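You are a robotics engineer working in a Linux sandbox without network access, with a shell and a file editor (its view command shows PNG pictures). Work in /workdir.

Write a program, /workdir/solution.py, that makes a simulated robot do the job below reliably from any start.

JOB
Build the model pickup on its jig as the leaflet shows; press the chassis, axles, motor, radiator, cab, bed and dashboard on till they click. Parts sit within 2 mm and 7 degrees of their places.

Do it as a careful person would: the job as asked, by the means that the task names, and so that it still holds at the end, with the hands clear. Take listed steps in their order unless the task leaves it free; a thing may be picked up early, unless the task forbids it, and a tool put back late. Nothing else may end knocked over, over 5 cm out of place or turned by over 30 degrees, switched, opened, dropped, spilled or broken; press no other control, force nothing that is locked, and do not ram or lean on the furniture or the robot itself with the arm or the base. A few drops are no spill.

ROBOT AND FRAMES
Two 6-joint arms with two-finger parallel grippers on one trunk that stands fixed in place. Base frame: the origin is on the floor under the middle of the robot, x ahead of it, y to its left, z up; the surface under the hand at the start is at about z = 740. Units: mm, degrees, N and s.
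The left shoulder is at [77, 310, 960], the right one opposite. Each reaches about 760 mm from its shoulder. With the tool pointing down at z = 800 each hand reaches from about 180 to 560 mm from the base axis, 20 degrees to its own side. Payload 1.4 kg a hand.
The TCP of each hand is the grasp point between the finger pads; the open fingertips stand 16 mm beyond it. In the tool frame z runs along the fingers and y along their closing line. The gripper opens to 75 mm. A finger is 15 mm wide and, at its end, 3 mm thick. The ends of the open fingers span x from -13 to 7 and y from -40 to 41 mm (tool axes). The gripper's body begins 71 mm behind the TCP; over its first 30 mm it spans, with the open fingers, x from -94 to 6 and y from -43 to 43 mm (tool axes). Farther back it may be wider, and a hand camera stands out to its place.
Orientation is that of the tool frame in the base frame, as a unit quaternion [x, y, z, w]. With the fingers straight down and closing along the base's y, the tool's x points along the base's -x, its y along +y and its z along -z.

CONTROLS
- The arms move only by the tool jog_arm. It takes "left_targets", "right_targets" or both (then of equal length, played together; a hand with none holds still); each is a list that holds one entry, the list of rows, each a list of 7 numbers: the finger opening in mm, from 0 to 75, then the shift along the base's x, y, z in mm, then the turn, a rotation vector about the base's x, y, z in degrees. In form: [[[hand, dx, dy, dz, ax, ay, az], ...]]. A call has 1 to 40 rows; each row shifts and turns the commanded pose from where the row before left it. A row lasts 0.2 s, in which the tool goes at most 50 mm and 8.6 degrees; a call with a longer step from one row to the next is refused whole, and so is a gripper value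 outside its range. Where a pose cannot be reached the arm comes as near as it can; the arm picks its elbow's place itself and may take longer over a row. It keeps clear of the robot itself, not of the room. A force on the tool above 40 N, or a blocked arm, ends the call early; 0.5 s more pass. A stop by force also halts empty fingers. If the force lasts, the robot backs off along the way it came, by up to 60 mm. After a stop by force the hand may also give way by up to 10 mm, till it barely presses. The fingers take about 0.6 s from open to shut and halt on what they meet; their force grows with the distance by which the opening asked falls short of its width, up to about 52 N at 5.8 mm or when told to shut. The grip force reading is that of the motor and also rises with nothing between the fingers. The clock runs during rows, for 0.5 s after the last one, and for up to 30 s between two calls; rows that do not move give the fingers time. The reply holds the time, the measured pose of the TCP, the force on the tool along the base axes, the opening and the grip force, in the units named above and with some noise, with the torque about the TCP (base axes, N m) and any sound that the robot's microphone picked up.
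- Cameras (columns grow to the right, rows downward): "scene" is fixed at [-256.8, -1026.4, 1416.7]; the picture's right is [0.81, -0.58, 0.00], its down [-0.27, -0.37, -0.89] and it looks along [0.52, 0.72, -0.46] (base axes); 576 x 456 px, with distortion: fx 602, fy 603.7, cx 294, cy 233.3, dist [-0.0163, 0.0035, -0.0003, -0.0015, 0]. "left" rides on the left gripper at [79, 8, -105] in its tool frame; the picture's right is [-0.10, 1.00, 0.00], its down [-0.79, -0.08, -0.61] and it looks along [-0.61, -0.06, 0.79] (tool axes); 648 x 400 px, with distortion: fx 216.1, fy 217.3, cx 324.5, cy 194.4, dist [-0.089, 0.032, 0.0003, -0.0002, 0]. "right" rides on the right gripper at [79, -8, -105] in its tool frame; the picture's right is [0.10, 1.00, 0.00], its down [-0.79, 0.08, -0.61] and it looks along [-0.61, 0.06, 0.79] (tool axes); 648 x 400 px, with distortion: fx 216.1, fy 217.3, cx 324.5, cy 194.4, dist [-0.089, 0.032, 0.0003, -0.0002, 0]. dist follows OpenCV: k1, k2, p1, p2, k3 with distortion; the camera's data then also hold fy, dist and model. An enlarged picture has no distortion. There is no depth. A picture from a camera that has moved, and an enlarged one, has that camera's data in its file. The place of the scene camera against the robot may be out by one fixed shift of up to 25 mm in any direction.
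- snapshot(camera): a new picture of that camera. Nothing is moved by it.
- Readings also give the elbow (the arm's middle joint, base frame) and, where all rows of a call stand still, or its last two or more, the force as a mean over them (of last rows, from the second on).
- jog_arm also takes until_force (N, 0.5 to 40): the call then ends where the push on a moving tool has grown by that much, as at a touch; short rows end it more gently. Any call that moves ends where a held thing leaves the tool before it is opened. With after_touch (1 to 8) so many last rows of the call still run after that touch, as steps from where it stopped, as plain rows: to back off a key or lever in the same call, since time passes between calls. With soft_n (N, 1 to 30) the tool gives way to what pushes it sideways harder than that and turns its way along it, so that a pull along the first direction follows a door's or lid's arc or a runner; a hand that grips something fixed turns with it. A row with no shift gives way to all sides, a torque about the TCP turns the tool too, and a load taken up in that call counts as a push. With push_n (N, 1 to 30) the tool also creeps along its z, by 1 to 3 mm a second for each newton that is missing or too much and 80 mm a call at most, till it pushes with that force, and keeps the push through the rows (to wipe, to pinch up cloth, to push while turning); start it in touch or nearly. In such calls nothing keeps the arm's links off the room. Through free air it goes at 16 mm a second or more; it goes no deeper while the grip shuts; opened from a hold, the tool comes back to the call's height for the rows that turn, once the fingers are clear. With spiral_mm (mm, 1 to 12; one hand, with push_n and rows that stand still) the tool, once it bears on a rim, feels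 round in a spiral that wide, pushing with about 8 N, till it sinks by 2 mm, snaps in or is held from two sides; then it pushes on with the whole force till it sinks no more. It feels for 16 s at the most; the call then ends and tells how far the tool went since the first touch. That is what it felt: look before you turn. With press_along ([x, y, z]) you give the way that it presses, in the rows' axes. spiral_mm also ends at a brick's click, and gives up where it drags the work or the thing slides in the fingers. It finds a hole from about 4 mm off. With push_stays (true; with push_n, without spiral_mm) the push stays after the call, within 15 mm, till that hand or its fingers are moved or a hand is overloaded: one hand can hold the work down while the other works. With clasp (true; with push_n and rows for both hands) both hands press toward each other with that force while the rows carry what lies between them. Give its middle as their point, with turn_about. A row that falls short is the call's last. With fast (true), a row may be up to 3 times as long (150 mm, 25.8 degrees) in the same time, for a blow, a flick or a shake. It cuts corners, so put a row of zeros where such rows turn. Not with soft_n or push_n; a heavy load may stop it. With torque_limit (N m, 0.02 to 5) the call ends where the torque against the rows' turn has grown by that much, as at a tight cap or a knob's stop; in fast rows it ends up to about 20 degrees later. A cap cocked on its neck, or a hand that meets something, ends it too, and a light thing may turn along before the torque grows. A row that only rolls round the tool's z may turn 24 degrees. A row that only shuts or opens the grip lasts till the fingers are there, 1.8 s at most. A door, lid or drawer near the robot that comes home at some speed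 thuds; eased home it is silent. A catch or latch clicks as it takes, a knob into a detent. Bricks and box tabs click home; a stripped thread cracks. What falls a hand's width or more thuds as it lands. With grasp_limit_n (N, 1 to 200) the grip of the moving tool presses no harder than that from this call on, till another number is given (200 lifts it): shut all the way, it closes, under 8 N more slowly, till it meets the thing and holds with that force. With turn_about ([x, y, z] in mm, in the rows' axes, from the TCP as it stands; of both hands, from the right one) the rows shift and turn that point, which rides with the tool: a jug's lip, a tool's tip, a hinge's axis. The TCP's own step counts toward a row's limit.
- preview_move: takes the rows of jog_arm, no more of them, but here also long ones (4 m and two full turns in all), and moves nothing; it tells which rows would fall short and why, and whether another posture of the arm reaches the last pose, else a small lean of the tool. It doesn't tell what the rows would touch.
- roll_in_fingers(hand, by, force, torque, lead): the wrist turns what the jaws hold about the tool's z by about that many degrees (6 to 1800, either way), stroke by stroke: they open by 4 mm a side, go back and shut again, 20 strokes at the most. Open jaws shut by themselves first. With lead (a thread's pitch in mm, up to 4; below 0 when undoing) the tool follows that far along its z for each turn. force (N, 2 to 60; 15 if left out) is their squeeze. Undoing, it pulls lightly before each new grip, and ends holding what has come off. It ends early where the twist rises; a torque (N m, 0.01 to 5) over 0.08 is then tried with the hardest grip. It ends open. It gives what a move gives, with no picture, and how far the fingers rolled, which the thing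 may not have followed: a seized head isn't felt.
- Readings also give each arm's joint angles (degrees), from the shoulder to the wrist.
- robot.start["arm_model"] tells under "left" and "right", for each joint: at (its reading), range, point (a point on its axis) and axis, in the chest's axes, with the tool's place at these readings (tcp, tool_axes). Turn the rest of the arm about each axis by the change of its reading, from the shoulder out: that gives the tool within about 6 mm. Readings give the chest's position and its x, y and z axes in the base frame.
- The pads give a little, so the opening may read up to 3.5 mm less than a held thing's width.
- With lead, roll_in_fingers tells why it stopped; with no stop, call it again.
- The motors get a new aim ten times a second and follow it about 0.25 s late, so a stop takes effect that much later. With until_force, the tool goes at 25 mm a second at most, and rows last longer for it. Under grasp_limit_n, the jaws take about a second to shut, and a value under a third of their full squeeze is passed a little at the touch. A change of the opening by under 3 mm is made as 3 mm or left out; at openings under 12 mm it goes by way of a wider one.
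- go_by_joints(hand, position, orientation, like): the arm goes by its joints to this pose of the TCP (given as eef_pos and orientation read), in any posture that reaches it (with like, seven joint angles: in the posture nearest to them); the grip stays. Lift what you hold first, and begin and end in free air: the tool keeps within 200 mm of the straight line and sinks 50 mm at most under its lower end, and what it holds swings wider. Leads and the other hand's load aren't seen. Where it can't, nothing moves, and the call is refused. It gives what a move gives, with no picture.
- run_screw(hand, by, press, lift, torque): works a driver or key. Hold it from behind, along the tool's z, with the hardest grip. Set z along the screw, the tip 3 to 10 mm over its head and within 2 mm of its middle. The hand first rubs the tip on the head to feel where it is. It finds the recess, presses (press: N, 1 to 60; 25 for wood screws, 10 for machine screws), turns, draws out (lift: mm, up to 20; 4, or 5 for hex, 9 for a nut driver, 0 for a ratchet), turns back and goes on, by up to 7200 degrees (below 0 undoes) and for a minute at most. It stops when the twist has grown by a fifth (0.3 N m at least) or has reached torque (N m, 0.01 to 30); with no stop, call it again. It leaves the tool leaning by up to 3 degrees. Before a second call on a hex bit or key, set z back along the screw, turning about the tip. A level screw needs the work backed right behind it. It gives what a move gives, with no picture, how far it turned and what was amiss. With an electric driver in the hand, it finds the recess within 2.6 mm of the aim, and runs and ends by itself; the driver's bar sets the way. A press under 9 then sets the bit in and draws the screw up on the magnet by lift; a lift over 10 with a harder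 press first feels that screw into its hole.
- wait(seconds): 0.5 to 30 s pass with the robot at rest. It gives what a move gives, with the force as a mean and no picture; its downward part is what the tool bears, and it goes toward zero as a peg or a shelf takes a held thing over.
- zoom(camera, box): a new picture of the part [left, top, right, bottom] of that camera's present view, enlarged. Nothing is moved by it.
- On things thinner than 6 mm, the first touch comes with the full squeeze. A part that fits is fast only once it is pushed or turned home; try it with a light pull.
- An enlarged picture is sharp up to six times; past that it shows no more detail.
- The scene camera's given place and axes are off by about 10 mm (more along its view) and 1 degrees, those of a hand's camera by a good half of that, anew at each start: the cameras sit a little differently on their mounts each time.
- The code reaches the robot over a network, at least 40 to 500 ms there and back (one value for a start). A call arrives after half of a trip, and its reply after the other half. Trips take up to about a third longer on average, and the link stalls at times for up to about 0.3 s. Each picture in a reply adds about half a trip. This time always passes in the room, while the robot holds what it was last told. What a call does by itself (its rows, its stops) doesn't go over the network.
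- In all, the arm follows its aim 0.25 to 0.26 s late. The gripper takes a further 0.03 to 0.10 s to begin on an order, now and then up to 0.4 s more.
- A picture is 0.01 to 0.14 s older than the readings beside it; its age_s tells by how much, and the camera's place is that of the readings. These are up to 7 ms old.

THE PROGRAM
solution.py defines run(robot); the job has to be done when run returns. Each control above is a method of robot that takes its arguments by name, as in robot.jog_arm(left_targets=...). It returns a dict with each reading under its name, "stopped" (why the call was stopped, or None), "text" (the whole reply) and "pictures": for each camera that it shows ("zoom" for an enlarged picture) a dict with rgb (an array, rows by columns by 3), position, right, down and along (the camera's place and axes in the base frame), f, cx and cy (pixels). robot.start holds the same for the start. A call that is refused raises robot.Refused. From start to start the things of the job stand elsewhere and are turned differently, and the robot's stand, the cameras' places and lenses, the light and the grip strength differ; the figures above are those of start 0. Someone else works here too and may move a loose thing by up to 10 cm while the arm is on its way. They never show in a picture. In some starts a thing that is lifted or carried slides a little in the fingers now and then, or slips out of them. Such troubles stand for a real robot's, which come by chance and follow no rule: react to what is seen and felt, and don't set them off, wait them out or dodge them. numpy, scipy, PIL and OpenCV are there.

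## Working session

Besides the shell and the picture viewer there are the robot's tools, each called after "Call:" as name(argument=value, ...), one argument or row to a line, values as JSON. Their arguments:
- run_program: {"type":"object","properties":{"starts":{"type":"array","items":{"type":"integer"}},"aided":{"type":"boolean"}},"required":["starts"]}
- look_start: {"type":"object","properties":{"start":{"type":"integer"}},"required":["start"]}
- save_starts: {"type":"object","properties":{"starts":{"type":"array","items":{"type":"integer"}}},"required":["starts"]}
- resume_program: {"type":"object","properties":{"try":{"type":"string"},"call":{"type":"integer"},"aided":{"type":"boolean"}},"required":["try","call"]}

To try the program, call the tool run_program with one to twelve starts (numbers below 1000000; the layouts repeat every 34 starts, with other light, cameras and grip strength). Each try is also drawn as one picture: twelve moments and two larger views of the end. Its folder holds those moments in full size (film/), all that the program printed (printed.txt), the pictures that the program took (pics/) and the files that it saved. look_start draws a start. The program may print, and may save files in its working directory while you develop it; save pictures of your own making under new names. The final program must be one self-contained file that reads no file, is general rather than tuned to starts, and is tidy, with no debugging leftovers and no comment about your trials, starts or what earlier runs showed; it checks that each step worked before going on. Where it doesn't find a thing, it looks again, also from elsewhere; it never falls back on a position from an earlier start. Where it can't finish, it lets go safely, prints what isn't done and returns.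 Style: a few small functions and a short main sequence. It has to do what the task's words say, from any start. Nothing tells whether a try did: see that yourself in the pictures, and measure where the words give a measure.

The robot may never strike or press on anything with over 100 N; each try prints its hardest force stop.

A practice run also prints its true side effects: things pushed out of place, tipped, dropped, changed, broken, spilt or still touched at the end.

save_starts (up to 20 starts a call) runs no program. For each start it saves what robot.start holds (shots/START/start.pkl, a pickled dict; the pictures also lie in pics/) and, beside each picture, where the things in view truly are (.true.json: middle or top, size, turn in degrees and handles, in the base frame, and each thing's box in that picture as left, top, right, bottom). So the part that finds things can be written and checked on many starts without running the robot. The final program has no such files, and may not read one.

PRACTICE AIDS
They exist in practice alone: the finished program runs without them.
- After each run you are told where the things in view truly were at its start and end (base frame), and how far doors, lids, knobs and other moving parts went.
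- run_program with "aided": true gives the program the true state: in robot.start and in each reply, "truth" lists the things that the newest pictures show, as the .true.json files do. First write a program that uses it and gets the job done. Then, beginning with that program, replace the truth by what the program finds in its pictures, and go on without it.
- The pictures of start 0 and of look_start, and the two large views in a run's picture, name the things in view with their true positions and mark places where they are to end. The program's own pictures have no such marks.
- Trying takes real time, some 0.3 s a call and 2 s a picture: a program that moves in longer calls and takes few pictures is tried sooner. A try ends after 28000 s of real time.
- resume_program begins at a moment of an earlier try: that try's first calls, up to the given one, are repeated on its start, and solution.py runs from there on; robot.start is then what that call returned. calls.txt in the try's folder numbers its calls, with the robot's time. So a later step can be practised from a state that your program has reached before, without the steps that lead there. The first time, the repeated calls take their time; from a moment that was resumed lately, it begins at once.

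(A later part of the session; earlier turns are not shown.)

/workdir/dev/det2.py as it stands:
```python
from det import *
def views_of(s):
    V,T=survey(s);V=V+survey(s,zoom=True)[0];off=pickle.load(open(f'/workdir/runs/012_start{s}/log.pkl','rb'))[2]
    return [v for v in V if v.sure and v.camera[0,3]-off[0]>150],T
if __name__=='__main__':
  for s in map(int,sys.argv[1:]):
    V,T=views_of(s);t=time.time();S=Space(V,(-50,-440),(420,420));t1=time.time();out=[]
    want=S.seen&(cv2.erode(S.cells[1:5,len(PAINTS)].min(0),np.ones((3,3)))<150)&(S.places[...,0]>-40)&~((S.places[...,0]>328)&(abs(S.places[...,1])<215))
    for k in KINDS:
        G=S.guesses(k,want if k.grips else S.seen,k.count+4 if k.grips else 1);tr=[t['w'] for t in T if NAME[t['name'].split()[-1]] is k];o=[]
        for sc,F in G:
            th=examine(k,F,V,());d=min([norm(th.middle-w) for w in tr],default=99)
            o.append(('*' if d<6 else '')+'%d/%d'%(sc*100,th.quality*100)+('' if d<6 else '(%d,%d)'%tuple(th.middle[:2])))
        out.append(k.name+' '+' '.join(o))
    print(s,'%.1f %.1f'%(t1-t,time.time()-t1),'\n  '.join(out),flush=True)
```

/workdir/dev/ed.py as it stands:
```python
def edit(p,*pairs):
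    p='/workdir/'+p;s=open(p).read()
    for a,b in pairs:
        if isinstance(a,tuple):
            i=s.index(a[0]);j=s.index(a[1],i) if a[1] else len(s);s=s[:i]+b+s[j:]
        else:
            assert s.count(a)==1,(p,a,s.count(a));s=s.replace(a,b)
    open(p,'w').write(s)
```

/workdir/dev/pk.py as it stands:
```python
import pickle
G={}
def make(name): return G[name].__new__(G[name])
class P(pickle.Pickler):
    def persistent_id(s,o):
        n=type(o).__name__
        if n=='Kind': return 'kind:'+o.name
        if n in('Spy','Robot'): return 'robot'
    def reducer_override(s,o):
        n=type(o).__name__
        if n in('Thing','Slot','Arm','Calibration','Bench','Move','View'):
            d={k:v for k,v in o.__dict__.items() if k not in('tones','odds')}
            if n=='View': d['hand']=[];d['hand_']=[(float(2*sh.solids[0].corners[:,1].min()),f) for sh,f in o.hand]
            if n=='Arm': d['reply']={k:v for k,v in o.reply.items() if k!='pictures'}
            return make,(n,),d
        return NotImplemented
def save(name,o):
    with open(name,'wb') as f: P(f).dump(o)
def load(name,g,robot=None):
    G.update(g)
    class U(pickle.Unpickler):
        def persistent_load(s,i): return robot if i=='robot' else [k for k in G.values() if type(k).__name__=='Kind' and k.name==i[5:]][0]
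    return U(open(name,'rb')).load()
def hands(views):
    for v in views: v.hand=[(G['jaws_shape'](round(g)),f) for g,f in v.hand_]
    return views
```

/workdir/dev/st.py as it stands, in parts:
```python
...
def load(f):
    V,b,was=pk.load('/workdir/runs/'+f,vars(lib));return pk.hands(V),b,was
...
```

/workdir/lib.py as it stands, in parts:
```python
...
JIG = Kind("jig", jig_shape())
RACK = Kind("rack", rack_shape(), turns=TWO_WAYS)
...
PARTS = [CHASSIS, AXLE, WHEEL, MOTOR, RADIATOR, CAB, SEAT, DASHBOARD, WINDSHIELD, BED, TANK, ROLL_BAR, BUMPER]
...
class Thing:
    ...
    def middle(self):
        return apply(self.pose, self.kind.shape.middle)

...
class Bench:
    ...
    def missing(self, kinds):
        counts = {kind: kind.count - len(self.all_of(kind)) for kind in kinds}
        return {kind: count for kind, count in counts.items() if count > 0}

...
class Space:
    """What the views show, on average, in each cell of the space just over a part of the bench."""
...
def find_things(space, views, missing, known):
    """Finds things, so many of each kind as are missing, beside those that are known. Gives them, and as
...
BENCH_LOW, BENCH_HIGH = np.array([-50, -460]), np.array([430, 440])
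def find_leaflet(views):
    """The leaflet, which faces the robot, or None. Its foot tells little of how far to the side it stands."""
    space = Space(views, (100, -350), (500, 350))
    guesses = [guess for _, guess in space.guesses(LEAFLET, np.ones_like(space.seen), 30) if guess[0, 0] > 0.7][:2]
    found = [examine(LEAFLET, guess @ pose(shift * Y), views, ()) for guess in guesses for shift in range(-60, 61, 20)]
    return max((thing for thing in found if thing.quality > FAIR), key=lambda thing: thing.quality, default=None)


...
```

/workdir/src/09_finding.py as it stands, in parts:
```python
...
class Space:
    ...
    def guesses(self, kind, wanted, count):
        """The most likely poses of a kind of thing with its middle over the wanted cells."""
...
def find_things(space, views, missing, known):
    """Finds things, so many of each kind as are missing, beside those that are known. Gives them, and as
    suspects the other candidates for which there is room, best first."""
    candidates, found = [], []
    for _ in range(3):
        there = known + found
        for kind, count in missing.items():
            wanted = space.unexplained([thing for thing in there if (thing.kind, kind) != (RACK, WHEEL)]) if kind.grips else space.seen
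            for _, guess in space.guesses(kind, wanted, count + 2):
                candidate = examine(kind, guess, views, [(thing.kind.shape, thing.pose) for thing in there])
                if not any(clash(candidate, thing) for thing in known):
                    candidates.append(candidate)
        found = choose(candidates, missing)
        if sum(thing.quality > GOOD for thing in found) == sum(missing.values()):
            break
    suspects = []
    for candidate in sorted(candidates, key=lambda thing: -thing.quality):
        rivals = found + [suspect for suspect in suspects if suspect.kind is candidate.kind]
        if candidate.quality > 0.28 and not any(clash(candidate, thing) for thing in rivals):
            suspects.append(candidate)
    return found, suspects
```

```bash
cd /workdir && export OMP_NUM_THREADS=1 OPENBLAS_NUM_THREADS=1 && python - <<'E'
import sys; sys.path.insert(0,'dev')
from ed import edit
edit('src/09_finding.py',("    for _ in range(3):\n        there = known + found","    for spare in (2, 5, 8):\n        there = known + found"),("space.guesses(kind, wanted, count + 2)","space.guesses(kind, wanted, count + spare)"))
E
sed -n '/^def find_things/,$p' src/09_finding.py; ls runs/051_start70/stock*; cat dev/pw.py | head -30
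```

```text
def find_things(space, views, missing, known):
    """Finds things, so many of each kind as are missing, beside those that are known. Gives them, and as
    suspects the other candidates for which there is room, best first."""
    candidates, found = [], []
    for spare in (2, 5, 8):
        there = known + found
        for kind, count in missing.items():
            wanted = space.unexplained([thing for thing in there if (thing.kind, kind) != (RACK, WHEEL)]) if kind.grips else space.seen
            for _, guess in space.guesses(kind, wanted, count + spare):
                candidate = examine(kind, guess, views, [(thing.kind.shape, thing.pose) for thing in there])
                if not any(clash(candidate, thing) for thing in known):
                    candidates.append(candidate)
        found = choose(candidates, missing)
        if sum(thing.quality > GOOD for thing in found) == sum(missing.values()):
            break
    suspects = []
    for candidate in sorted(candidates, key=lambda thing: -thing.quality):
        rivals = found + [suspect for suspect in suspects if suspect.kind is candidate.kind]
        if candidate.quality > 0.28 and not any(clash(candidate, thing) for thing in rivals):
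            suspects.append(candidate)
    return found, suspects
runs/051_start70/stock001.pkl
runs/051_start70/stock192.pkl
runs/051_start70/stock194.pkl
runs/051_start70/stock199.pkl
runs/051_start70/stock201.pkl
"""offline: costs of the grips for the next slot. usage: pw.py run/sNNNN.pkl [x y z of part]"""
import sys,time;sys.path[:0]=['/workdir','/workdir/dev']
import lib,pk
from lib import *
np.set_printoptions(precision=1,suppress=True,linewidth=200)
def describe(T): return '%d/%d'%(round(np.degrees(np.arctan2(-T[1,0],-T[0,0]))),round(np.degrees(np.arccos(-T[2,2].clip(-1,1)))))
def state(f):
    b,slots,n,_=pk.load('/workdir/runs/'+f,vars(lib));b.slots=slots;b.suspects=getattr(b,'suspects',[])
    slot=next(s for s in slots if s.part is None);part=min((t for t in b.all_of(slot.kind) if not t.built_in),key=lambda t:norm(t.middle-slot.place[:3,3]));return b,slot,part
def told(m): return 'NONE' if m is None else '%s w%.1f o%s %s>%s %s m%.0f,%.0f'%(m.arm.name,m.width,[round(o-m.width) for o in m.openings],describe(m.source@m.grip),describe(m.target@m.grip),'last' if m.last else 'regrip %s'%m.target[:2,3],m.arm.margin(m.source@m.grip),m.arm.margin(m.target@m.grip))
if __name__=='__main__':
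    b,slot,part=state(sys.argv[1]);kind=part.kind;points=b.points(part);print(part.middle,slot.place[:3,3],b.arms[0].calibration.base[:3,3],[ (t.kind.name,t.middle) for t in b.things if t.kind in(LEAFLET,RACK)])
    grips=kind.turns[:,None]@grips_of(kind)[0]
    for name,S in(('start',Stage(b,kind,points,part.pose@grips)),('goal',Stage(b,kind,points,slot.place@grips,way=slot.way,care=2))):
        c0=S.costs.copy();S.check_all();print(name)
        for g in range(len(S.grips)):
            if S.grips[g][0,1]<0: continue
            print(' grip',g,S.grips[g][:3,2],S.grips[g][:3,3],'c%.1f'%grips_of(kind)[2][g],*['%s %s raw %.1f now %.1f |'%(b.arms[a].name,describe(S.tools[c0[:,a,g].argmin(),g]),c0[:,a,g].min(),S.costs[:,a,g].min()) for a in(0,1)]) if np.isfinite(c0[:,:,g]).any() and S.grips[g][2,2]>-2 else 0
```

```bash
cd /workdir && export OMP_NUM_THREADS=1 OPENBLAS_NUM_THREADS=1 && python build.py dev/h.py && python -m py_compile solution.py && cat > dev/refind.py <<'E'
"""offline: find_things anew on a stock pickle. usage: refind.py run/stockNNN.pkl"""
import sys,time;sys.path[:0]=['/workdir','/workdir/dev']
import lib,pk
from lib import *
np.set_printoptions(precision=1,suppress=True,linewidth=200)
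views,bench,was=pk.load('/workdir/runs/'+sys.argv[1],vars(lib))
t=time.time()
bench.things=[find_leaflet(pk.load('/workdir/runs/'+sys.argv[1].split('/')[0]+'/bearings.pkl',vars(lib)))]
space=Space(views,BENCH_LOW,BENCH_HIGH)
for kinds in ([JIG,RACK],PARTS):
    found,sus=find_things(space,views,bench.missing(kinds),bench.things);bench.things+=found
print('%.0fs'%(time.time()-t),'missing',[k.name for k in bench.missing(PARTS)],'; '.join('%s q%d (%d,%d)'%(t.kind.name,100*t.quality,*t.middle[:2]) for t in bench.things))
print('suspects',' '.join('%s q%d (%d,%d)'%(t.kind.name,100*t.quality,*t.middle[:2]) for t in sus if t.kind in bench.missing(PARTS)))
E
python dev/refind.py 051_start70/stock001.pkl; cat build.py
```

```text
import glob,sys
src=''.join(open(f).read() for f in sorted(glob.glob('/workdir/src/*.py')))
extra=''.join('\n\n'+open(f).read() for f in sys.argv[1:])
open('/workdir/solution.py','w').write(src+extra)
open('/workdir/lib.py','w').write(src)Traceback (most recent call last):
  File "/workdir/dev/refind.py", line 11, in <module>
    found,sus=find_things(space,views,bench.missing(kinds),bench.things);bench.things+=found
                                      ~~~~~~~~~~~~~^^^^^^^
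  File "/workdir/lib.py", line 1309, in missing
    counts = {kind: kind.count - len(self.all_of(kind)) for kind in kinds}
                                     ~~~~~~~~~~~^^^^^^
  File "/workdir/lib.py", line 1286, in all_of
    return [thing for thing in self.things if thing.kind is kind]
                                              ^^^^^^^^^^
AttributeError: 'NoneType' object has no attribute 'kind'
```

```bash
cd /workdir && export OMP_NUM_THREADS=1 OPENBLAS_NUM_THREADS=1 && cat dev/pk.py dev/leaf.py; sed -n 1,30p runs/051_start70/log.txt | cut -c1-200 | head -8; grep -n "LEAFLET\|def leaflet" -A3 src/04_parts.py src/07_kinds.py | head -50
```

```text
import pickle
G={}
def make(name): return G[name].__new__(G[name])
class P(pickle.Pickler):
    def persistent_id(s,o):
        n=type(o).__name__
        if n=='Kind': return 'kind:'+o.name
        if n in('Spy','Robot'): return 'robot'
    def reducer_override(s,o):
        n=type(o).__name__
        if n in('Thing','Slot','Arm','Calibration','Bench','Move','View'):
            d={k:v for k,v in o.__dict__.items() if k not in('tones','odds')}
            if n=='View': d['hand']=[];d['hand_']=[(float(2*sh.solids[0].corners[:,1].min()),f) for sh,f in o.hand]
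            if n=='Arm': d['reply']={k:v for k,v in o.reply.items() if k!='pictures'}
            return make,(n,),d
        return NotImplemented
def save(name,o):
    with open(name,'wb') as f: P(f).dump(o)
def load(name,g,robot=None):
    G.update(g)
    class U(pickle.Unpickler):
        def persistent_load(s,i): return robot if i=='robot' else [k for k in G.values() if type(k).__name__=='Kind' and k.name==i[5:]][0]
    return U(open(name,'rb')).load()
def hands(views):
    for v in views: v.hand=[(G['jaws_shape'](round(g)),f) for g,f in v.hand_]
    return views
from det2 import *
import lib
for s in map(int,sys.argv[1:]):
    V,T=views_of(s);W=[v for v in V if v.dist.any()];t=time.time();S=Space(W,(100,-300),(420,400));o=[]
    for k in (LEAFLET,RACK,JIG):
        F=S.guesses(k,S.seen,1)[0][1];o.append(str(F[:2,3]))
        pts=apply(F,k.shape.cloud[::len(k.shape.cloud)//30]);pts=pts[pts[:,2]<120]
        vs=best_views(V,pts,6);r=[]
        for d in (-40,-20,0,20,40) if k is LEAFLET else (-8,0,8) if k is RACK else (0,):
            G=F@pose((0,d,0) if k is LEAFLET else (d,0,0))
            f,sp,q=fit(k.shape,G,vs,doubt(4,6,.5,.3,.3,1.5));r.append((q,f))
        q,f=max(r,key=lambda x:x[0]);o.append('-> %s %.1f q%.2f n%d (%s)'%(f[:3,3],turn_of(f)[2],q,len(vs),' '.join('%.2f'%x[0] for x in r)))
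    print(s,'%.1f'%(time.time()-t),' '.join(o))
  bearings 9 views; leaflet (array([337.3,  -4.1,  -3.8]), array([-0.1,  0. ,  0.1]), np.float64(0.73))
  stock 1 take_stock 164s missing ['bed', 'bumper'] clutter 14206 jig q75 (215,0); rack q61 (215,300); chassis q72 (116,-3); axle q75 (69,58); axle q72 (364,251); wheel q69 (283,301); wheel q68 (192,3
    likeliest 4 q0.78 (215,0,18) up1.00 | q0.78 (215,0,18) up1.00 | q0.72 (215,0,18) up1.00 | q0.72 (215,0,18) up1.00
  inspect 1 jig True q0.78 [215.3   0.2  18.8] up1.00  [-0.3  0.1  0.   0.2  0.2  0. ] 4 views 20s 
jig [215.3   0.2   0. ] [ 0.  -0.  90.1]
  inspect 2 radiator True q0.74 [215.6 122.5   7.1] up0.00  [ 0.4 -0.   0.  -0.   0.5 -0.4] 2 views 9s 
  aside radiator left w35.6 -80/10>-60/11 [ 20.3 151.7]
    fit 3 grasp q0.67 [-0.   0.  -0.1 -0.1  0.   0.1] 
src/04_parts.py:106:def leaflet_shape():
src/04_parts.py-107-    board = Solid(apply(spin(1, 30), box((0, 3), (-210, 210), (6, 307), WHITE)[0].corners), WHITE)
src/04_parts.py-108-    return Shape([board, *box((9, 11), (-20, 20), (0, 2), WHITE)])
src/04_parts.py-109-
--
src/07_kinds.py:42:LEAFLET = Kind("leaflet", leaflet_shape())
src/07_kinds.py-43-CHASSIS = Kind("chassis", chassis_shape(), grips=((Y, 43.6, 0, (0, 0, 6)), (Y, 43.6, 2, (-20, 0, 6), (20, 0, 6)),
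src/07_kinds.py-44-                                                  (Y, 7.6, 4, (-13, 18, 5), (-13, -18, 5)), (X, 11.7, 4, (7.85, 0, 5))))
src/07_kinds.py-45-AXLE = Kind("axle", axle_shape(), 2, TWO_WAYS, ((X, 11.8, 0, (0, 0, 6)), (X, 11.8, 1, (0, -10, 6), (0, 10, 6)), (Z, 9.8, 1, (0, 0, 4.9))))
--
src/07_kinds.py:105:def leaflet_steps(jig):
src/07_kinds.py-106-    """The slots on the jig, in the leaflet's order."""
src/07_kinds.py-107-    chassis = pose((0, 0, 32.1))
src/07_kinds.py-108-    cab, bed = chassis @ pose((-13, 0, 10)), chassis @ pose((-79, 0, 10))
```

```bash
cd /workdir && export OMP_NUM_THREADS=1 OPENBLAS_NUM_THREADS=1 && sed -i "s#^t=time.time()#pk.hands(views);t=time.time()#; s#find_leaflet(pk.load(\(.*\),vars(lib)))#find_leaflet(pk.hands(pk.load(\1,vars(lib))))#" dev/refind.py && cat dev/refind.py | sed -n 6,9p && python dev/refind.py 051_start70/stock001.pkl
```

```text
views,bench,was=pk.load('/workdir/runs/'+sys.argv[1],vars(lib))
pk.hands(views);t=time.time()
bench.things=[find_leaflet(pk.hands(pk.load('/workdir/runs/'+sys.argv[1].split('/')[0]+'/bearings.pkl',vars(lib))))]
space=Space(views,BENCH_LOW,BENCH_HIGH)
41s missing ['bumper'] leaflet q74 (410,0); jig q75 (215,0); rack q61 (215,300); chassis q72 (116,-3); axle q75 (69,58); axle q73 (364,251); wheel q69 (283,301); wheel q68 (192,301); wheel q70 (146,301); wheel q65 (237,301); motor q64 (-5,41); radiator q73 (215,122); cab q71 (247,-195); seat q70 (357,-256); seat q71 (37,-117); dashboard q72 (50,-44); windshield q70 (84,-249); tank q61 (314,-342); roll bar q64 (-16,-166); bumper q77 (91,177); bed q46 (105,-339)
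suspects bumper q34 (327,88)
```

Call:
run_program(
  starts=[20,21,22,23,24,25],
)

```text
start 20: the program ran to its end; ended at 187 s after 147 calls; force stops 0; side effects: none; picture: runs/052_start20/film.png
truly, at the start (base frame, mm): chrome truck bumper middle [354.0, 292.0, 754.0], turned 118.0 degrees; whitewall wheel middle [484.0, 261.0, 773.0], turned -90.0 degrees; whitewall wheel middle [530.0, 261.0, 773.0], turned -90.0 degrees; chrome truck bumper middle [396.0, 230.0, 754.0], turned -90.0 degrees; whitewall wheel middle [576.0, 261.0, 773.0], turned -90.0 degrees; whitewall wheel middle [622.0, 261.0, 773.0], turned -90.0 degrees; tan bucket seat middle [485.0, -198.0, 763.0], turned -75.0 degrees; tan bucket seat middle [621.0, 52.0, 763.0], turned 49.0 degrees; chrome windshield middle [348.0, -125.0, 761.0], turned -90.0 degrees; chrome roll bar middle [674.0, -366.0, 769.0], turned 72.0 degrees; white fuel tank middle [512.0, -411.0, 758.0], turned -7.0 degrees; black chassis middle [423.0, -40.0, 754.0], turned -90.0 degrees; gray axle middle [593.0, 135.0, 751.0], turned -90.0 degrees; gray axle middle [502.0, 200.0, 751.0], turned -91.0 degrees; yellow truck motor middle [502.0, 150.0, 765.0], turned -159.0 degrees; chrome radiator shell middle [326.0, 219.0, 750.0], turned 157.0 degrees
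truly, at the end (base frame, mm): chrome truck bumper middle [354.0, 292.0, 754.0], turned 118.0 degrees; whitewall wheel middle [484.0, 261.0, 773.0], turned -90.0 degrees; whitewall wheel middle [530.0, 261.0, 773.0], turned -90.0 degrees; chrome truck bumper middle [396.0, 230.0, 754.0], turned -90.0 degrees; whitewall wheel middle [576.0, 261.0, 773.0], turned -90.0 degrees; whitewall wheel middle [622.0, 261.0, 773.0], turned -90.0 degrees; tan bucket seat middle [485.0, -198.0, 763.0], turned -75.0 degrees; tan bucket seat middle [621.0, 52.0, 763.0], turned 49.0 degrees; chrome windshield middle [348.0, -125.0, 761.0], turned -90.0 degrees; chrome roll bar middle [674.0, -366.0, 769.0], turned 72.0 degrees; white fuel tank middle [512.0, -411.0, 758.0], turned -7.0 degrees; black chassis middle [423.0, -40.0, 754.0], turned -90.0 degrees; gray axle middle [593.0, 135.0, 751.0], turned -90.0 degrees; gray axle middle [502.0, 200.0, 751.0], turned -91.0 degrees; yellow truck motor middle [502.0, 150.0, 765.0], turned -159.0 degrees; chrome radiator shell middle [326.0, 219.0, 750.0], turned 157.0 degrees
The pickup is not built: the mat and the leaflet are not to be seen.

start 21: the program ran to its end; ended at 2086 s after 1526 calls; force stops 0; side effects: none; picture: runs/052_start21/film.png
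truly, at the start (base frame, mm): chrome truck bumper middle [316.0, 256.0, 754.0], turned -36.0 degrees; whitewall wheel middle [384.0, 211.0, 773.0], turned -90.0 degrees; whitewall wheel middle [430.0, 211.0, 773.0], turned -90.0 degrees; chrome truck bumper middle [238.0, 141.0, 754.0], turned 6.0 degrees; whitewall wheel middle [476.0, 211.0, 773.0], turned -90.0 degrees; whitewall wheel middle [522.0, 211.0, 773.0], turned -90.0 degrees; tan bucket seat middle [387.0, -206.0, 763.0], turned 33.0 degrees; tan bucket seat middle [294.0, -329.0, 763.0], turned -18.0 degrees; chrome windshield middle [371.0, -105.0, 761.0], turned -176.0 degrees; chrome roll bar middle [327.0, -381.0, 769.0], turned -7.0 degrees; white fuel tank middle [360.0, -474.0, 750.0], turned -105.0 degrees; black chassis middle [323.0, -90.0, 754.0], turned -90.0 degrees; gray axle middle [450.0, 48.0, 751.0], turned -107.0 degrees; gray axle middle [493.0, 137.0, 751.0], turned -90.0 degrees; yellow truck motor middle [320.0, 169.0, 765.0], turned 26.0 degrees; chrome radiator shell middle [288.0, 68.0, 753.0], turned -104.0 degrees
truly, at the end (base frame, mm): chrome truck bumper middle [454.0, -209.0, 796.0], turned 90.0 degrees; whitewall wheel middle [412.0, -178.0, 793.0], turned -90.0 degrees; whitewall wheel middle [411.0, 7.0, 793.0], turned -89.0 degrees; chrome truck bumper middle [453.0, 28.0, 796.0], turned -90.0 degrees; whitewall wheel middle [496.0, 9.0, 793.0], turned -89.0 degrees; whitewall wheel middle [496.0, -178.0, 793.0], turned -90.0 degrees; tan bucket seat middle [440.0, -119.0, 815.0], turned -90.0 degrees; tan bucket seat middle [467.0, -119.0, 815.0], turned -91.0 degrees; chrome windshield middle [454.0, -79.0, 842.0], turned 90.0 degrees; chrome roll bar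 middle [453.0, -151.0, 828.0], turned 90.0 degrees; white fuel tank middle [454.0, -180.0, 818.0], turned 90.0 degrees; black chassis middle [453.0, -90.0, 786.0], turned -90.0 degrees; gray axle middle [453.0, 8.0, 793.0], turned -89.0 degrees; gray axle middle [454.0, -178.0, 793.0], turned -90.0 degrees; yellow truck motor middle [453.0, -43.0, 807.0], turned -89.0 degrees; chrome radiator shell middle [453.0, -9.0, 809.0], turned -90.0 degrees
The pickup is built.

start 22: the program ran to its end; ended at 2767 s after 2218 calls; force stops 0; side effects: none; picture: runs/052_start22/film.png
truly, at the start (base frame, mm): chrome truck bumper middle [303.0, 378.0, 752.0], turned 65.0 degrees; whitewall wheel middle [384.0, 311.0, 773.0], turned -90.0 degrees; whitewall wheel middle [430.0, 311.0, 773.0], turned -90.0 degrees; chrome truck bumper middle [254.0, 79.0, 754.0], turned -77.0 degrees; whitewall wheel middle [476.0, 311.0, 773.0], turned -90.0 degrees; whitewall wheel middle [522.0, 311.0, 773.0], turned -90.0 degrees; tan bucket seat middle [615.0, -239.0, 763.0], turned 28.0 degrees; tan bucket seat middle [270.0, -96.0, 763.0], turned 127.0 degrees; chrome windshield middle [415.0, -172.0, 761.0], turned 74.0 degrees; chrome roll bar middle [272.0, -364.0, 763.0], turned -88.0 degrees; white fuel tank middle [581.0, -308.0, 760.0], turned -116.0 degrees; black chassis middle [323.0, 10.0, 754.0], turned -90.0 degrees; gray axle middle [374.0, 6.0, 751.0], turned -179.0 degrees; gray axle middle [474.0, 235.0, 751.0], turned -109.0 degrees; yellow truck motor middle [388.0, 152.0, 765.0], turned 161.0 degrees; chrome radiator shell middle [251.0, 280.0, 753.0], turned 115.0 degrees
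truly, at the end (base frame, mm): chrome truck bumper middle [453.0, -109.0, 796.0], turned 90.0 degrees; whitewall wheel middle [411.0, -78.0, 793.0], turned -90.0 degrees; whitewall wheel middle [411.0, 108.0, 793.0], turned -90.0 degrees; chrome truck bumper middle [453.0, 128.0, 796.0], turned -90.0 degrees; whitewall wheel middle [495.0, 108.0, 793.0], turned -90.0 degrees; whitewall wheel middle [495.0, -78.0, 793.0], turned -90.0 degrees; tan bucket seat middle [467.0, -19.0, 815.0], turned -90.0 degrees; tan bucket seat middle [439.0, -18.0, 815.0], turned -92.0 degrees; chrome windshield middle [453.0, 21.0, 842.0], turned 90.0 degrees; chrome roll bar middle [453.0, -51.0, 828.0], turned 90.0 degrees; white fuel tank middle [453.0, -80.0, 818.0], turned -90.0 degrees; black chassis middle [453.0, 10.0, 786.0], turned -90.0 degrees; gray axle middle [453.0, 108.0, 793.0], turned -90.0 degrees; gray axle middle [453.0, -78.0, 793.0], turned -90.0 degrees; yellow truck motor middle [453.0, 57.0, 807.0], turned -90.0 degrees; chrome radiator shell middle [453.0, 91.0, 809.0], turned -89.0 degrees
seat: the seat slipped out of the fingers
dashboard: the dashboard slipped out of the fingers
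The pickup is built.

start 23: the program ran to its end; ended at 4272 s after 3018 calls; force stops 0; side effects: none; picture: runs/052_start23/film.png
truly, at the start (base frame, mm): chrome truck bumper middle [344.0, 224.0, 753.0], turned 60.0 degrees; whitewall wheel middle [484.0, 161.0, 773.0], turned -90.0 degrees; whitewall wheel middle [530.0, 161.0, 773.0], turned -90.0 degrees; chrome truck bumper middle [345.0, 113.0, 754.0], turned 176.0 degrees; whitewall wheel middle [576.0, 161.0, 773.0], turned -90.0 degrees; whitewall wheel middle [622.0, 161.0, 773.0], turned -90.0 degrees; tan bucket seat middle [355.0, -400.0, 763.0], turned -18.0 degrees; tan bucket seat middle [545.0, -374.0, 763.0], turned -90.0 degrees; chrome windshield middle [345.0, -223.0, 761.0], turned 65.0 degrees; chrome roll bar middle [353.0, -442.0, 769.0], turned 82.0 degrees; white fuel tank middle [345.0, -507.0, 758.0], turned 127.0 degrees; black chassis middle [374.0, -69.0, 754.0], turned -104.0 degrees; gray axle middle [476.0, -39.0, 751.0], turned 180.0 degrees; gray axle middle [593.0, 87.0, 751.0], turned -90.0 degrees; yellow truck motor middle [541.0, 32.0, 765.0], turned -2.0 degrees; chrome radiator shell middle [629.0, -116.0, 753.0], turned 77.0 degrees
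truly, at the end (base frame, mm): chrome truck bumper middle [344.0, 224.0, 753.0], turned 60.0 degrees; whitewall wheel middle [510.0, -228.0, 793.0], turned -90.0 degrees; whitewall wheel middle [511.0, -42.0, 793.0], turned -91.0 degrees; chrome truck bumper middle [345.0, 113.0, 754.0], turned 176.0 degrees; whitewall wheel middle [595.0, -43.0, 793.0], turned -91.0 degrees; whitewall wheel middle [594.0, -228.0, 793.0], turned 90.0 degrees; tan bucket seat middle [355.0, -400.0, 763.0], turned -18.0 degrees; tan bucket seat middle [545.0, -374.0, 763.0], turned -90.0 degrees; chrome windshield middle [345.0, -223.0, 761.0], turned 65.0 degrees; chrome roll bar middle [353.0, -442.0, 769.0], turned 82.0 degrees; white fuel tank middle [345.0, -507.0, 758.0], turned 127.0 degrees; black chassis middle [553.0, -140.0, 786.0], turned -90.0 degrees; gray axle middle [553.0, -42.0, 793.0], turned 89.0 degrees; gray axle middle [552.0, -228.0, 793.0], turned 90.0 degrees; yellow truck motor middle [553.0, -93.0, 807.0], turned -90.0 degrees; chrome radiator shell middle [646.0, -33.0, 753.0], turned 59.0 degrees
radiator: the fingers find no way to take it
radiator: no radiator is to be seen
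radiator: no radiator is to be seen
radiator: no radiator is to be seen
radiator: no radiator is to be seen
Not built in: radiator, cab, seat, seat, dashboard, windshield, bed, tank, roll bar, bumper, bumper.

start 24: the program ran to its end; ended at 2414 s after 1502 calls; force stops 0; side effects: none; picture: runs/052_start24/film.png
truly, at the start (base frame, mm): chrome truck bumper middle [497.0, 387.0, 752.0], turned 172.0 degrees; whitewall wheel middle [334.0, 311.0, 773.0], turned -90.0 degrees; whitewall wheel middle [380.0, 311.0, 773.0], turned -90.0 degrees; chrome truck bumper middle [179.0, 104.0, 751.0], turned -8.0 degrees; whitewall wheel middle [426.0, 311.0, 773.0], turned -90.0 degrees; whitewall wheel middle [472.0, 311.0, 773.0], turned -90.0 degrees; tan bucket seat middle [220.0, 1.0, 763.0], turned 89.0 degrees; tan bucket seat middle [540.0, -250.0, 763.0], turned 38.0 degrees; chrome windshield middle [215.0, -242.0, 761.0], turned -160.0 degrees; chrome roll bar middle [399.0, -371.0, 763.0], turned -88.0 degrees; white fuel tank middle [325.0, -372.0, 750.0], turned 91.0 degrees; black chassis middle [297.0, -3.0, 754.0], turned 81.0 degrees; gray axle middle [415.0, 201.0, 751.0], turned 90.0 degrees; gray axle middle [443.0, 237.0, 751.0], turned -90.0 degrees; yellow truck motor middle [268.0, 167.0, 765.0], turned -143.0 degrees; chrome radiator shell middle [218.0, 240.0, 753.0], turned 75.0 degrees
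truly, at the end (base frame, mm): chrome truck bumper middle [402.0, -109.0, 796.0], turned 90.0 degrees; whitewall wheel middle [361.0, -78.0, 793.0], turned -90.0 degrees; whitewall wheel middle [361.0, 108.0, 793.0], turned -90.0 degrees; chrome truck bumper middle [403.0, 128.0, 796.0], turned -90.0 degrees; whitewall wheel middle [446.0, 108.0, 793.0], turned -90.0 degrees; whitewall wheel middle [445.0, -78.0, 793.0], turned -90.0 degrees; tan bucket seat middle [416.0, -19.0, 815.0], turned -91.0 degrees; tan bucket seat middle [389.0, -19.0, 815.0], turned -90.0 degrees; chrome windshield middle [403.0, 21.0, 842.0], turned 90.0 degrees; chrome roll bar middle [403.0, -51.0, 828.0], turned -90.0 degrees; white fuel tank middle [402.0, -80.0, 818.0], turned -90.0 degrees; black chassis middle [403.0, 10.0, 786.0], turned -90.0 degrees; gray axle middle [404.0, 108.0, 793.0], turned 90.0 degrees; yellow truck motor middle [403.0, 57.0, 807.0], turned -90.0 degrees; chrome radiator shell middle [403.0, 91.0, 809.0], turned -89.0 degrees; red truck cab middle [403.0, -3.0, 805.0], turned -90.0 degrees
truly, parts that move: brown carton left bottom flap turns from 90 (shut) to 0 (open) degrees: 0 at the start, 0 to 0 on the way, 0 at the end
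chassis: the arm has no free way
The pickup is built.

start 25: the program ran to its end; ended at 2691 s after 1633 calls; force stops 0; side effects: none; picture: runs/052_start25/film.png
truly, at the start (base frame, mm): chrome truck bumper middle [327.0, 245.0, 751.0], turned -17.0 degrees; whitewall wheel middle [484.0, 261.0, 773.0], turned -90.0 degrees; whitewall wheel middle [530.0, 261.0, 773.0], turned -90.0 degrees; chrome truck bumper middle [396.0, 230.0, 754.0], turned -90.0 degrees; whitewall wheel middle [576.0, 261.0, 773.0], turned -90.0 degrees; whitewall wheel middle [622.0, 261.0, 773.0], turned -90.0 degrees; tan bucket seat middle [613.0, -170.0, 763.0], turned 62.0 degrees; tan bucket seat middle [436.0, -290.0, 763.0], turned 136.0 degrees; chrome windshield middle [358.0, -133.0, 761.0], turned 141.0 degrees; chrome roll bar middle [382.0, -344.0, 769.0], turned -124.0 degrees; white fuel tank middle [523.0, -399.0, 760.0], turned -113.0 degrees; black chassis middle [423.0, -40.0, 754.0], turned -90.0 degrees; gray axle middle [623.0, -61.0, 751.0], turned -19.0 degrees; gray axle middle [623.0, 192.0, 751.0], turned -88.0 degrees; yellow truck motor middle [572.0, 130.0, 765.0], turned 171.0 degrees; chrome radiator shell middle [358.0, 167.0, 753.0], turned -56.0 degrees
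truly, at the end (base frame, mm): chrome truck bumper middle [327.0, 245.0, 751.0], turned -17.0 degrees; whitewall wheel middle [480.0, 261.0, 773.0], turned -90.0 degrees; whitewall wheel middle [470.0, 68.0, 754.0], turned -98.0 degrees; chrome truck bumper middle [396.0, 229.0, 754.0], turned -90.0 degrees; whitewall wheel middle [368.0, 52.0, 769.0], turned -90.0 degrees; whitewall wheel middle [411.0, -38.0, 769.0], turned -94.0 degrees; tan bucket seat middle [501.0, -328.0, 763.0], turned 32.0 degrees; tan bucket seat middle [435.0, -290.0, 763.0], turned 136.0 degrees; chrome windshield middle [358.0, -133.0, 761.0], turned 141.0 degrees; chrome roll bar middle [382.0, -344.0, 769.0], turned -124.0 degrees; white fuel tank middle [523.0, -399.0, 760.0], turned -113.0 degrees; black chassis middle [548.0, -40.0, 786.0], turned -89.0 degrees; gray axle middle [545.0, 53.0, 793.0], turned -107.0 degrees; gray axle middle [551.0, -128.0, 793.0], turned 91.0 degrees; yellow truck motor middle [581.0, 94.0, 765.0], turned 131.0 degrees; chrome radiator shell middle [358.0, 166.0, 753.0], turned -56.0 degrees
wheel: it does not go onto its pegs
wheel: it does not go onto its pegs
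wheel: it does not go onto its pegs
wheel: it does not go onto its pegs
Not built in: wheel, wheel, wheel, motor, radiator, cab, seat, seat, dashboard, windshield, bed, tank, roll bar, bumper, bumper.
```

```bash
cd /workdir && cut -c1-220 runs/052_start20/log.txt; grep "STEP\|MISHAP\|NONE\|not home\|NUDGE\|stock\|plan \|inspect" runs/052_start23/log.txt | cut -c1-230 | sed -n '/STEP 8/,$p' | head -50
```

```text
END call 147 clock 186 real 78 cpu 3 MB 127
STEP 8 radiator call 724 clock 1125 real 638
  inspect 71 radiator False q0.46 [322.7  42.3  22.4] up-0.41 ASKEW [ 37.2  19.5  23.8 -20.1  31.1   9.2] 4 views 28s UNSURE
  stock 73 look_around 32s missing [] clutter 16487 radiator q74 (291,24) up0.01 suspects 
  inspect 73 radiator True q0.70 [290.9  24.3   6.5] up-0.01  [-0.7  0.3 -0.3 -0.8 -0.2 -0.5] 2 views 37s UNSURE
  plan radiator NONE 5.6s
  aside radiator NONE
  NUDGE radiator right -45/28 [ 0.5  0.  -0.9] [277.9  -7.3  19.4] [ 8.7 49.2  0. ] 1s
  inspect 74 radiator True q0.87 [302.4  63.6   7.3] up-0.01  [ 4.4 -0.1  0.8  0.1  0.8 -0.4] 2 views 5s 
  plan radiator NONE 3.8s
  aside radiator NONE
  NUDGE radiator right -30/41 [ 0.4  0.5 -0.8] [302.4  95.5  18.1] [ -8.7 -49.2   0. ] 2s
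  inspect 75 radiator True q0.63 [294.   27.    6.9] up0.01  [ 0.1  2.5 -0.6  0.7 -0.5  4.3] 2 views 5s UNSURE
  plan radiator NONE 3.9s
  aside radiator NONE
  NUDGE radiator right -15/36 [ 0.5  0.2 -0.8] [280.5  -3.5  19.8] [ 8.7 49.2  0. ] 1s
  inspect 76 radiator False q0.64 [308.3  70.3   6.5] up0.02  [ 4.3  4.7 -0.6  0.6  0.  -8.8] 2 views 27s 
  stock 78 look_around 32s missing [] clutter 16487 radiator q77 (307,69) up0.00 suspects 
  inspect 78 radiator False q0.58 [273.9  74.1  20.9] up1.00  [-26.8  23.2  -6.5  87.7 -19.9  10.5] 2 views 22s 
  stock 80 look_around 37s missing [] clutter 16487 radiator q72 (307,69) up0.01 suspects 
  inspect 80 radiator True q0.65 [308.1  70.2   6.8] up0.00  [ 0.2  0.3  0.6 -0.5 -0.  -0.5] 2 views 9s 
  plan radiator NONE 3.8s
  aside radiator NONE
  NUDGE radiator right -30/41 [ 0.4  0.5 -0.8] [307.3  27.1  17.8] [-8.7 49.2  0. ] 7s
  inspect 81 radiator True q0.67 [308.4 106.9   7.3] up-0.00  [  3.8  -1.1   0.6  -0.1   0.5 -10.7] 2 views 11s 
  plan radiator NONE 3.6s
  aside radiator NONE
  MISHAP 1127 the fingers find no way to take it ['make_room', 'nudge', 'plan_nudge']
  inspect 82 radiator False q0.65 [336.7 166.7  10.2] up-0.31 ASKEW [28.9 60.7  9.2 -4.1 28.1 -3.5] 4 views 53s 
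  stock 84 look_around 38s missing [] clutter 16487 radiator q76 (308,106) up0.01 suspects 
  inspect 84 radiator False q0.70 [308.6 107.    6.4] up-0.01  [ 0.2  0.1 -0.2 -0.9  0.5 -0.3] 4 views 55s 
  stock 86 look_around 36s missing [] clutter 16487 radiator q72 (308,107) up0.01 suspects 
  inspect 86 radiator False q0.58 [332.5 158.8  11.3] up0.16 ASKEW [43.6 51.4  1.5  9.7 25.6 57.6] 4 views 46s 
  stock 88 look_around 34s missing [] clutter 16487 radiator q74 (308,107) up0.01 suspects 
  inspect 88 radiator False q0.53 [317.8 156.5  16.3] up0.48 ASKEW [  37.3   64.8   -0.7   69.  -135.2  -15.8] 4 views 32s 
  stock 90 look_around 38s missing [] clutter 16487 radiator q72 (308,107) up0.01 suspects 
  MISHAP 1631 no radiator is to be seen ['locate']
  inspect 90 radiator False q0.67 [325.4 158.6  16.4] up-0.37 ASKEW [ 15.4  54.6  17.3  -6.8  28.7 -13. ] 4 views 41s 
  stock 92 look_around 31s missing [] clutter 16487 radiator q65 (308,107) up0.02 suspects 
  inspect 92 radiator False q0.66 [316.8 154.2  21.7] up-0.39 ASKEW [  6.   50.8  23.5  -8.5  29.  -15.2] 4 views 41s 
  stock 94 look_around 34s missing [] clutter 16487 radiator q65 (308,107) up0.02 suspects 
  inspect 94 radiator False q0.48 [338.1 151.5  29.7] up0.99 ASKEW [ 40.9  60.8   3.1  44.3 -86.8 -45.4] 4 views 55s 
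  stock 96 look_around 35s missing [] clutter 16487 radiator q73 (308,106) up0.02 suspects 
  inspect 96 radiator False q0.64 [332.5 160.   12.9] up-0.39 ASKEW [ 21.   57.6  14.8  -8.3  28.9 -18.4] 4 views 45s 
  stock 98 look_around 35s missing [] clutter 16487 radiator q74 (308,107) up0.02 suspects 
  MISHAP 2126 no radiator is to be seen ['locate']
  inspect 98 radiator False q0.63 [315.2 110.4   6.7] up0.01  [ 37.4  22.2  -0.2  -0.2  -0.2 123.8] 2 views 41s 
  stock 100 look_around 34s missing [] clutter 16487 radiator q77 (308,106) up0.00 suspects 
  inspect 100 radiator False q0.60 [332.9 156.9  12.2] up0.23 ASKEW [45.1 51.   1.  13.3 23.6 63. ] 4 views 54s 
  stock 102 look_around 37s missing [] clutter 16487 radiator q77 (308,106) up0.00 suspects 
  inspect 102 radiator False q0.58 [314.1 159.1  22.9] up0.30 ASKEW [28.9 54.9  9.8 16.8 22.2 72.9] 4 views 49s 
```

```bash
cd /workdir && grep -v "straight\|creep" runs/052_start25/log.txt | cut -c1-260 | sed -n '1,70p'
```

```text
  bearings 10 views; leaflet (array([330.3,  -0.6,   0.1]), array([0. , 0.1, 0.3]), np.float64(0.87))
  stock 1 take_stock 139s missing [] clutter 10607 jig q77 (215,0); rack q59 (216,299); chassis q76 (85,0); axle q70 (285,231); axle q79 (285,-20); wheel q64 (237,301); wheel q71 (146,301); wheel q72 (192,301); wheel q65 (283,301); motor q59 (234,170); radiato
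    likeliest 4 q0.76 (215,0,19) up1.00 | q0.76 (215,0,19) up1.00 | q0.68 (215,0,19) up1.00 | q0.68 (215,0,19) up1.00
  inspect 1 jig True q0.76 [215.    0.1  19.1] up1.00  [-0.4  0.2  0.2  0.2  0.2  0.1] 4 views 19s 
jig [215.    0.1   0. ] [-0.  0. 90.]
  inspect 2 seat True q0.77 [ 275.5 -129.8   17.2] up1.00  [-0.2  0.2 -0.3 -0.2 -0.3 -0.7] 2 views 6s 
  aside seat right w22.0 62/30>30/30 [ 162.4 -286.5]
    fit 3 grasp q0.73 [0.1 0.1 0.2 0.1 0.  0.3] 
    fit 4 see_load q0.72 [ 0.5  0.1  0.6  0.2 -1.   1.1] 
    picked 172 gap 21.4 held [ 0.3 -0.3 -0.8  0.2 -0.6 -1.4]
    fit 5 see_load q0.75 [-0.1  0.1  0.   0.9 -1.6  0. ] 
  inspect 6 seat True q0.71 [ 163.3 -287.4   17.1] up1.00  [ 0.  -0.1 -0.5  0.1  0.1  1. ] 2 views 7s 
STEP 0 chassis call 192 clock 317 real 225
  inspect 7 chassis True q0.85 [85.7  0.3  7.9] up1.00  [ 0.3 -0.  -0.3 -0.1  0.  -0. ] 2 views 7s 
  plan chassis right w43.6 o[14, 14] 90/30>90/30 last m61,13 2.1s
    fit 8 grasp q0.80 [-0.6  0.3  0.   0.2  0.  -0. ] 
    fit 9 see_load q0.77 [ 0.   0.7  0.5 -0.1 -0.2  0.1] 
    picked 218 gap 42.6 held [ 0.1 -0.   0.2  0.1  0.2 -0.2]
    fit 10 see_load q0.76 [ 0.   0.5 -0.2 -0.  -0.   0. ] 
    push push_home 233 F0:4.4/-0(0.1,-0.1) F7:1.1/6(-0.9,-1.1) F10:0.3/9(-1.6,-1.4) F15:0.4/14(-2.1,-1.5) F20:-0.1/18(-3.4,-2.1) F25:-3.1/23*(-5.5,-2.8) F0:0.2/-1*(-0.6,1.2) eased 0.2
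STEP 1 axle call 235 clock 395 real 258
  inspect 11 axle True q0.70 [285.3 -20.6   4.8] up1.00  [-0.   0.3 -0.2 -0.4 -0.7 -0.4] 2 views 5s 
  plan axle right w11.8 o[8, 5] 73/40>0/40 last m15,26 1.4s
    fit 12 grasp q0.70 [-0.1  0.3 -0.2  0.2  0.1 -0. ] 
    fit 13 see_load q0.62 [ 0.1  0.1  0.3 -0.1  0.3  0. ] 
    picked 253 gap 11.1 held [ 0.4 -0.2 -1.1 -0.2  0.3  0.1]
    fit 14 see_load q0.64 [ 0.6  0.  -0.3  0.  -0.2  0. ] 
    fit 15 see_truck q0.78 [ 0.3  0.1  0.   0.  -0.  -0.2] at slot [0.6 0.1] 
  !! 269 jog_arm new stopped in row 7 (right hand): the arm was blocked; the commanded pose is now the measured one
    push push_home 270 F0:5.9/1(1.0,0.4) F7:0.5/8(-1.4,-0.5) F10:-0.4/11(-1.9,-0.2) F15:-2.5/16(-3.7,-1.0) F20:0.1/-1(0.3,-0.8) F0:0.4/0(-1.0,0.2) eased 0.4
    fit 16 push_home q0.57 [-0.2  0.3  0.6 -0.4 -1.5  0.3] 
    fit 17 see_truck q0.78 [ 0.6  0.1  0.   0.  -0.  -0.1] at slot [0.7 0.1] 
    fit 18 height_in q0.58 [-0.1  0.1  1.3  0.  -0.4  0.8] 
  not home axle
  PRESS axle left 90/10 [-0.  -0.2 -1. ] 0s
    push press_home 295 F0:-0.4/0(-0.7,-0.6) F10:-1.8/10(-1.9,2.1) F15:-2.0/15(-2.5,2.7) F20:-2.6/20(-3.8,3.4) F25:-4.3/23(-5.5,4.3) F0:0.4/-0(-0.9,0.0) eased 0.4
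    fit 19 see_truck q0.71 [-0.6  0.2 -0.  -0.   0.  -0. ] at slot [-0.6  0.2] 
    fit 20 height_in q0.78 [-0.4  0.1  1.4  1.6 -0.2  0.3] 
    likeliest 3 q0.75 (215,98,48) up1.00 | q0.75 (215,98,48) up1.00 | q0.07 (253,106,5) up1.00 | q0.07 (253,106,5) up1.00
  inspect 21 axle True q0.75 [215.1  98.4  48.2] up1.00 ASKEW [-0.2  0.   1.2  0.3 -0.3  0.3] 3 views 11s 
  not home axle
  PRESS axle left 90/10 [-0.  -0.2 -1. ] 0s
    push press_home 341 F0:0.2/1(-0.1,-0.6) F10:-1.8/9(-1.4,2.0) F15:-2.3/14(-2.6,2.6) F20:-2.5/19(-2.8,3.2) F25:-4.4/25(-4.6,4.2) F0:2.7/-1(0.3,-1.1) eased 2.7
    fit 22 see_truck q0.70 [-0.2 -0.  -0.  -0.   0.  -0. ] at slot [-0.1 -0. ] 
    fit 23 height_in q0.77 [-0.2 -0.   1.6  1.7  0.  -0.2] 
    likeliest 3 q0.76 (215,98,48) up1.00 | q0.76 (215,98,48) up1.00 | q0.11 (252,102,5) up0.00 | q0.05 (243,110,3) up1.00
  inspect 24 axle True q0.76 [215.1  98.4  48.2] up1.00 ASKEW [-0.1  0.1  1.2  0.6 -0.2 -0.2] 3 views 11s 
  not home axle
  PRESS axle left 90/10 [-0.  -0.2 -1. ] 0s
      371 travel rows 15 dt 6.7 aim [ 18.9  68.2  32.4  76.3  80.7 109.4] lead [ 0.1  -0.31  1.38 -0.62  0.43  0.23] off [ 1.8 -0.9  4.1] F [0.  0.1 0.1]
      378 press_home rows 4 dt 1.7 aim [ 19.1  68.1  36.5  72.9  81.1 109.5] lead [-0.03 -0.29  0.44 -0.16  0.3   0.1 ] off [-0.  -1.1 -0.3] F [ 2.6 -0.4 -0.4]
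    push press_home 390 F0:0.5/0(0.9,-0.4) F10:-1.9/10(-0.8,2.1) F15:-2.0/16(-0.8,2.7) F20:-3.0/20(-2.1,3.5) F0:0.1/0(0.3,-0.4) eased 0.1
    fit 25 see_truck q0.72 [-0.3  0.  -0.  -0.   0.  -0. ] at slot [-0.2  0. ] 
    fit 26 height_in q0.79 [-0.4 -0.1  1.5  1.4  0.   0.1] 
    likeliest 3 q0.76 (214,98,48) up1.00 | q0.76 (214,98,48) up1.00 | q0.05 (236,132,5) up1.00 | q0.04 (236,132,4) up1.00
  inspect 27 axle True q0.76 [215.   98.3  48.2] up1.00 ASKEW [  -0.2   -0.     1.2    0.4    0.8 -179.9] 3 views 11s 
STEP 2 axle call 419 clock 665 real 374
  inspect 28 axle True q0.78 [285.7 232.    4.1] up1.00  [  0.2   0.2  -1.1  -0.4  -0.9 180. ] 2 views 7s 
  plan axle left w11.8 o[14, 14] 1/20>-90/20 regrip [30. 45.] m18,62 4.2s
    fit 29 grasp q0.75 [ 0.3  0.5  0.3 -0.2 -0.2  0.1] 
    fit 30 see_load q0.70 [-0.   0.   0.1  0.  -0.1  0.5] 
    picked 444 gap 11.1 held [ 0.5 -0.1 -0.5 -0.2 -0.2 -0.4]
    fit 31 see_load q0.59 [ 0.1  0.3 -0.2  0.9 -0.  -0.3] 
  inspect 32 axle True q0.72 [29.9 46.1  4.9] up1.00  [  0.3   1.    0.   -1.    0.2 179.6] 2 views 9s 
  inspect 33 axle True q0.66 [29.9 46.2  5. ] up1.00  [ -0.1   0.1   0.1  -0.8   0.2 180. ] 2 views 8s 
  plan axle right w11.8 o[14, 14] 90/10>0/10 last m49,18 0.6s
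    fit 34 grasp q0.72 [-0.3 -0.4  0.  -0.1  0.3  0.1] 
    fit 35 see_load q0.65 [ 0.   0.1  0.   0.  -0.   0.1] 
    picked 497 gap 11.4 held [-0.9 -0.  -1.   0.  -0.3 -0.1]
    fit 36 see_load q0.73 [ 0.4 -0.  -0.5  0.  -0.3 -0.1] 
```

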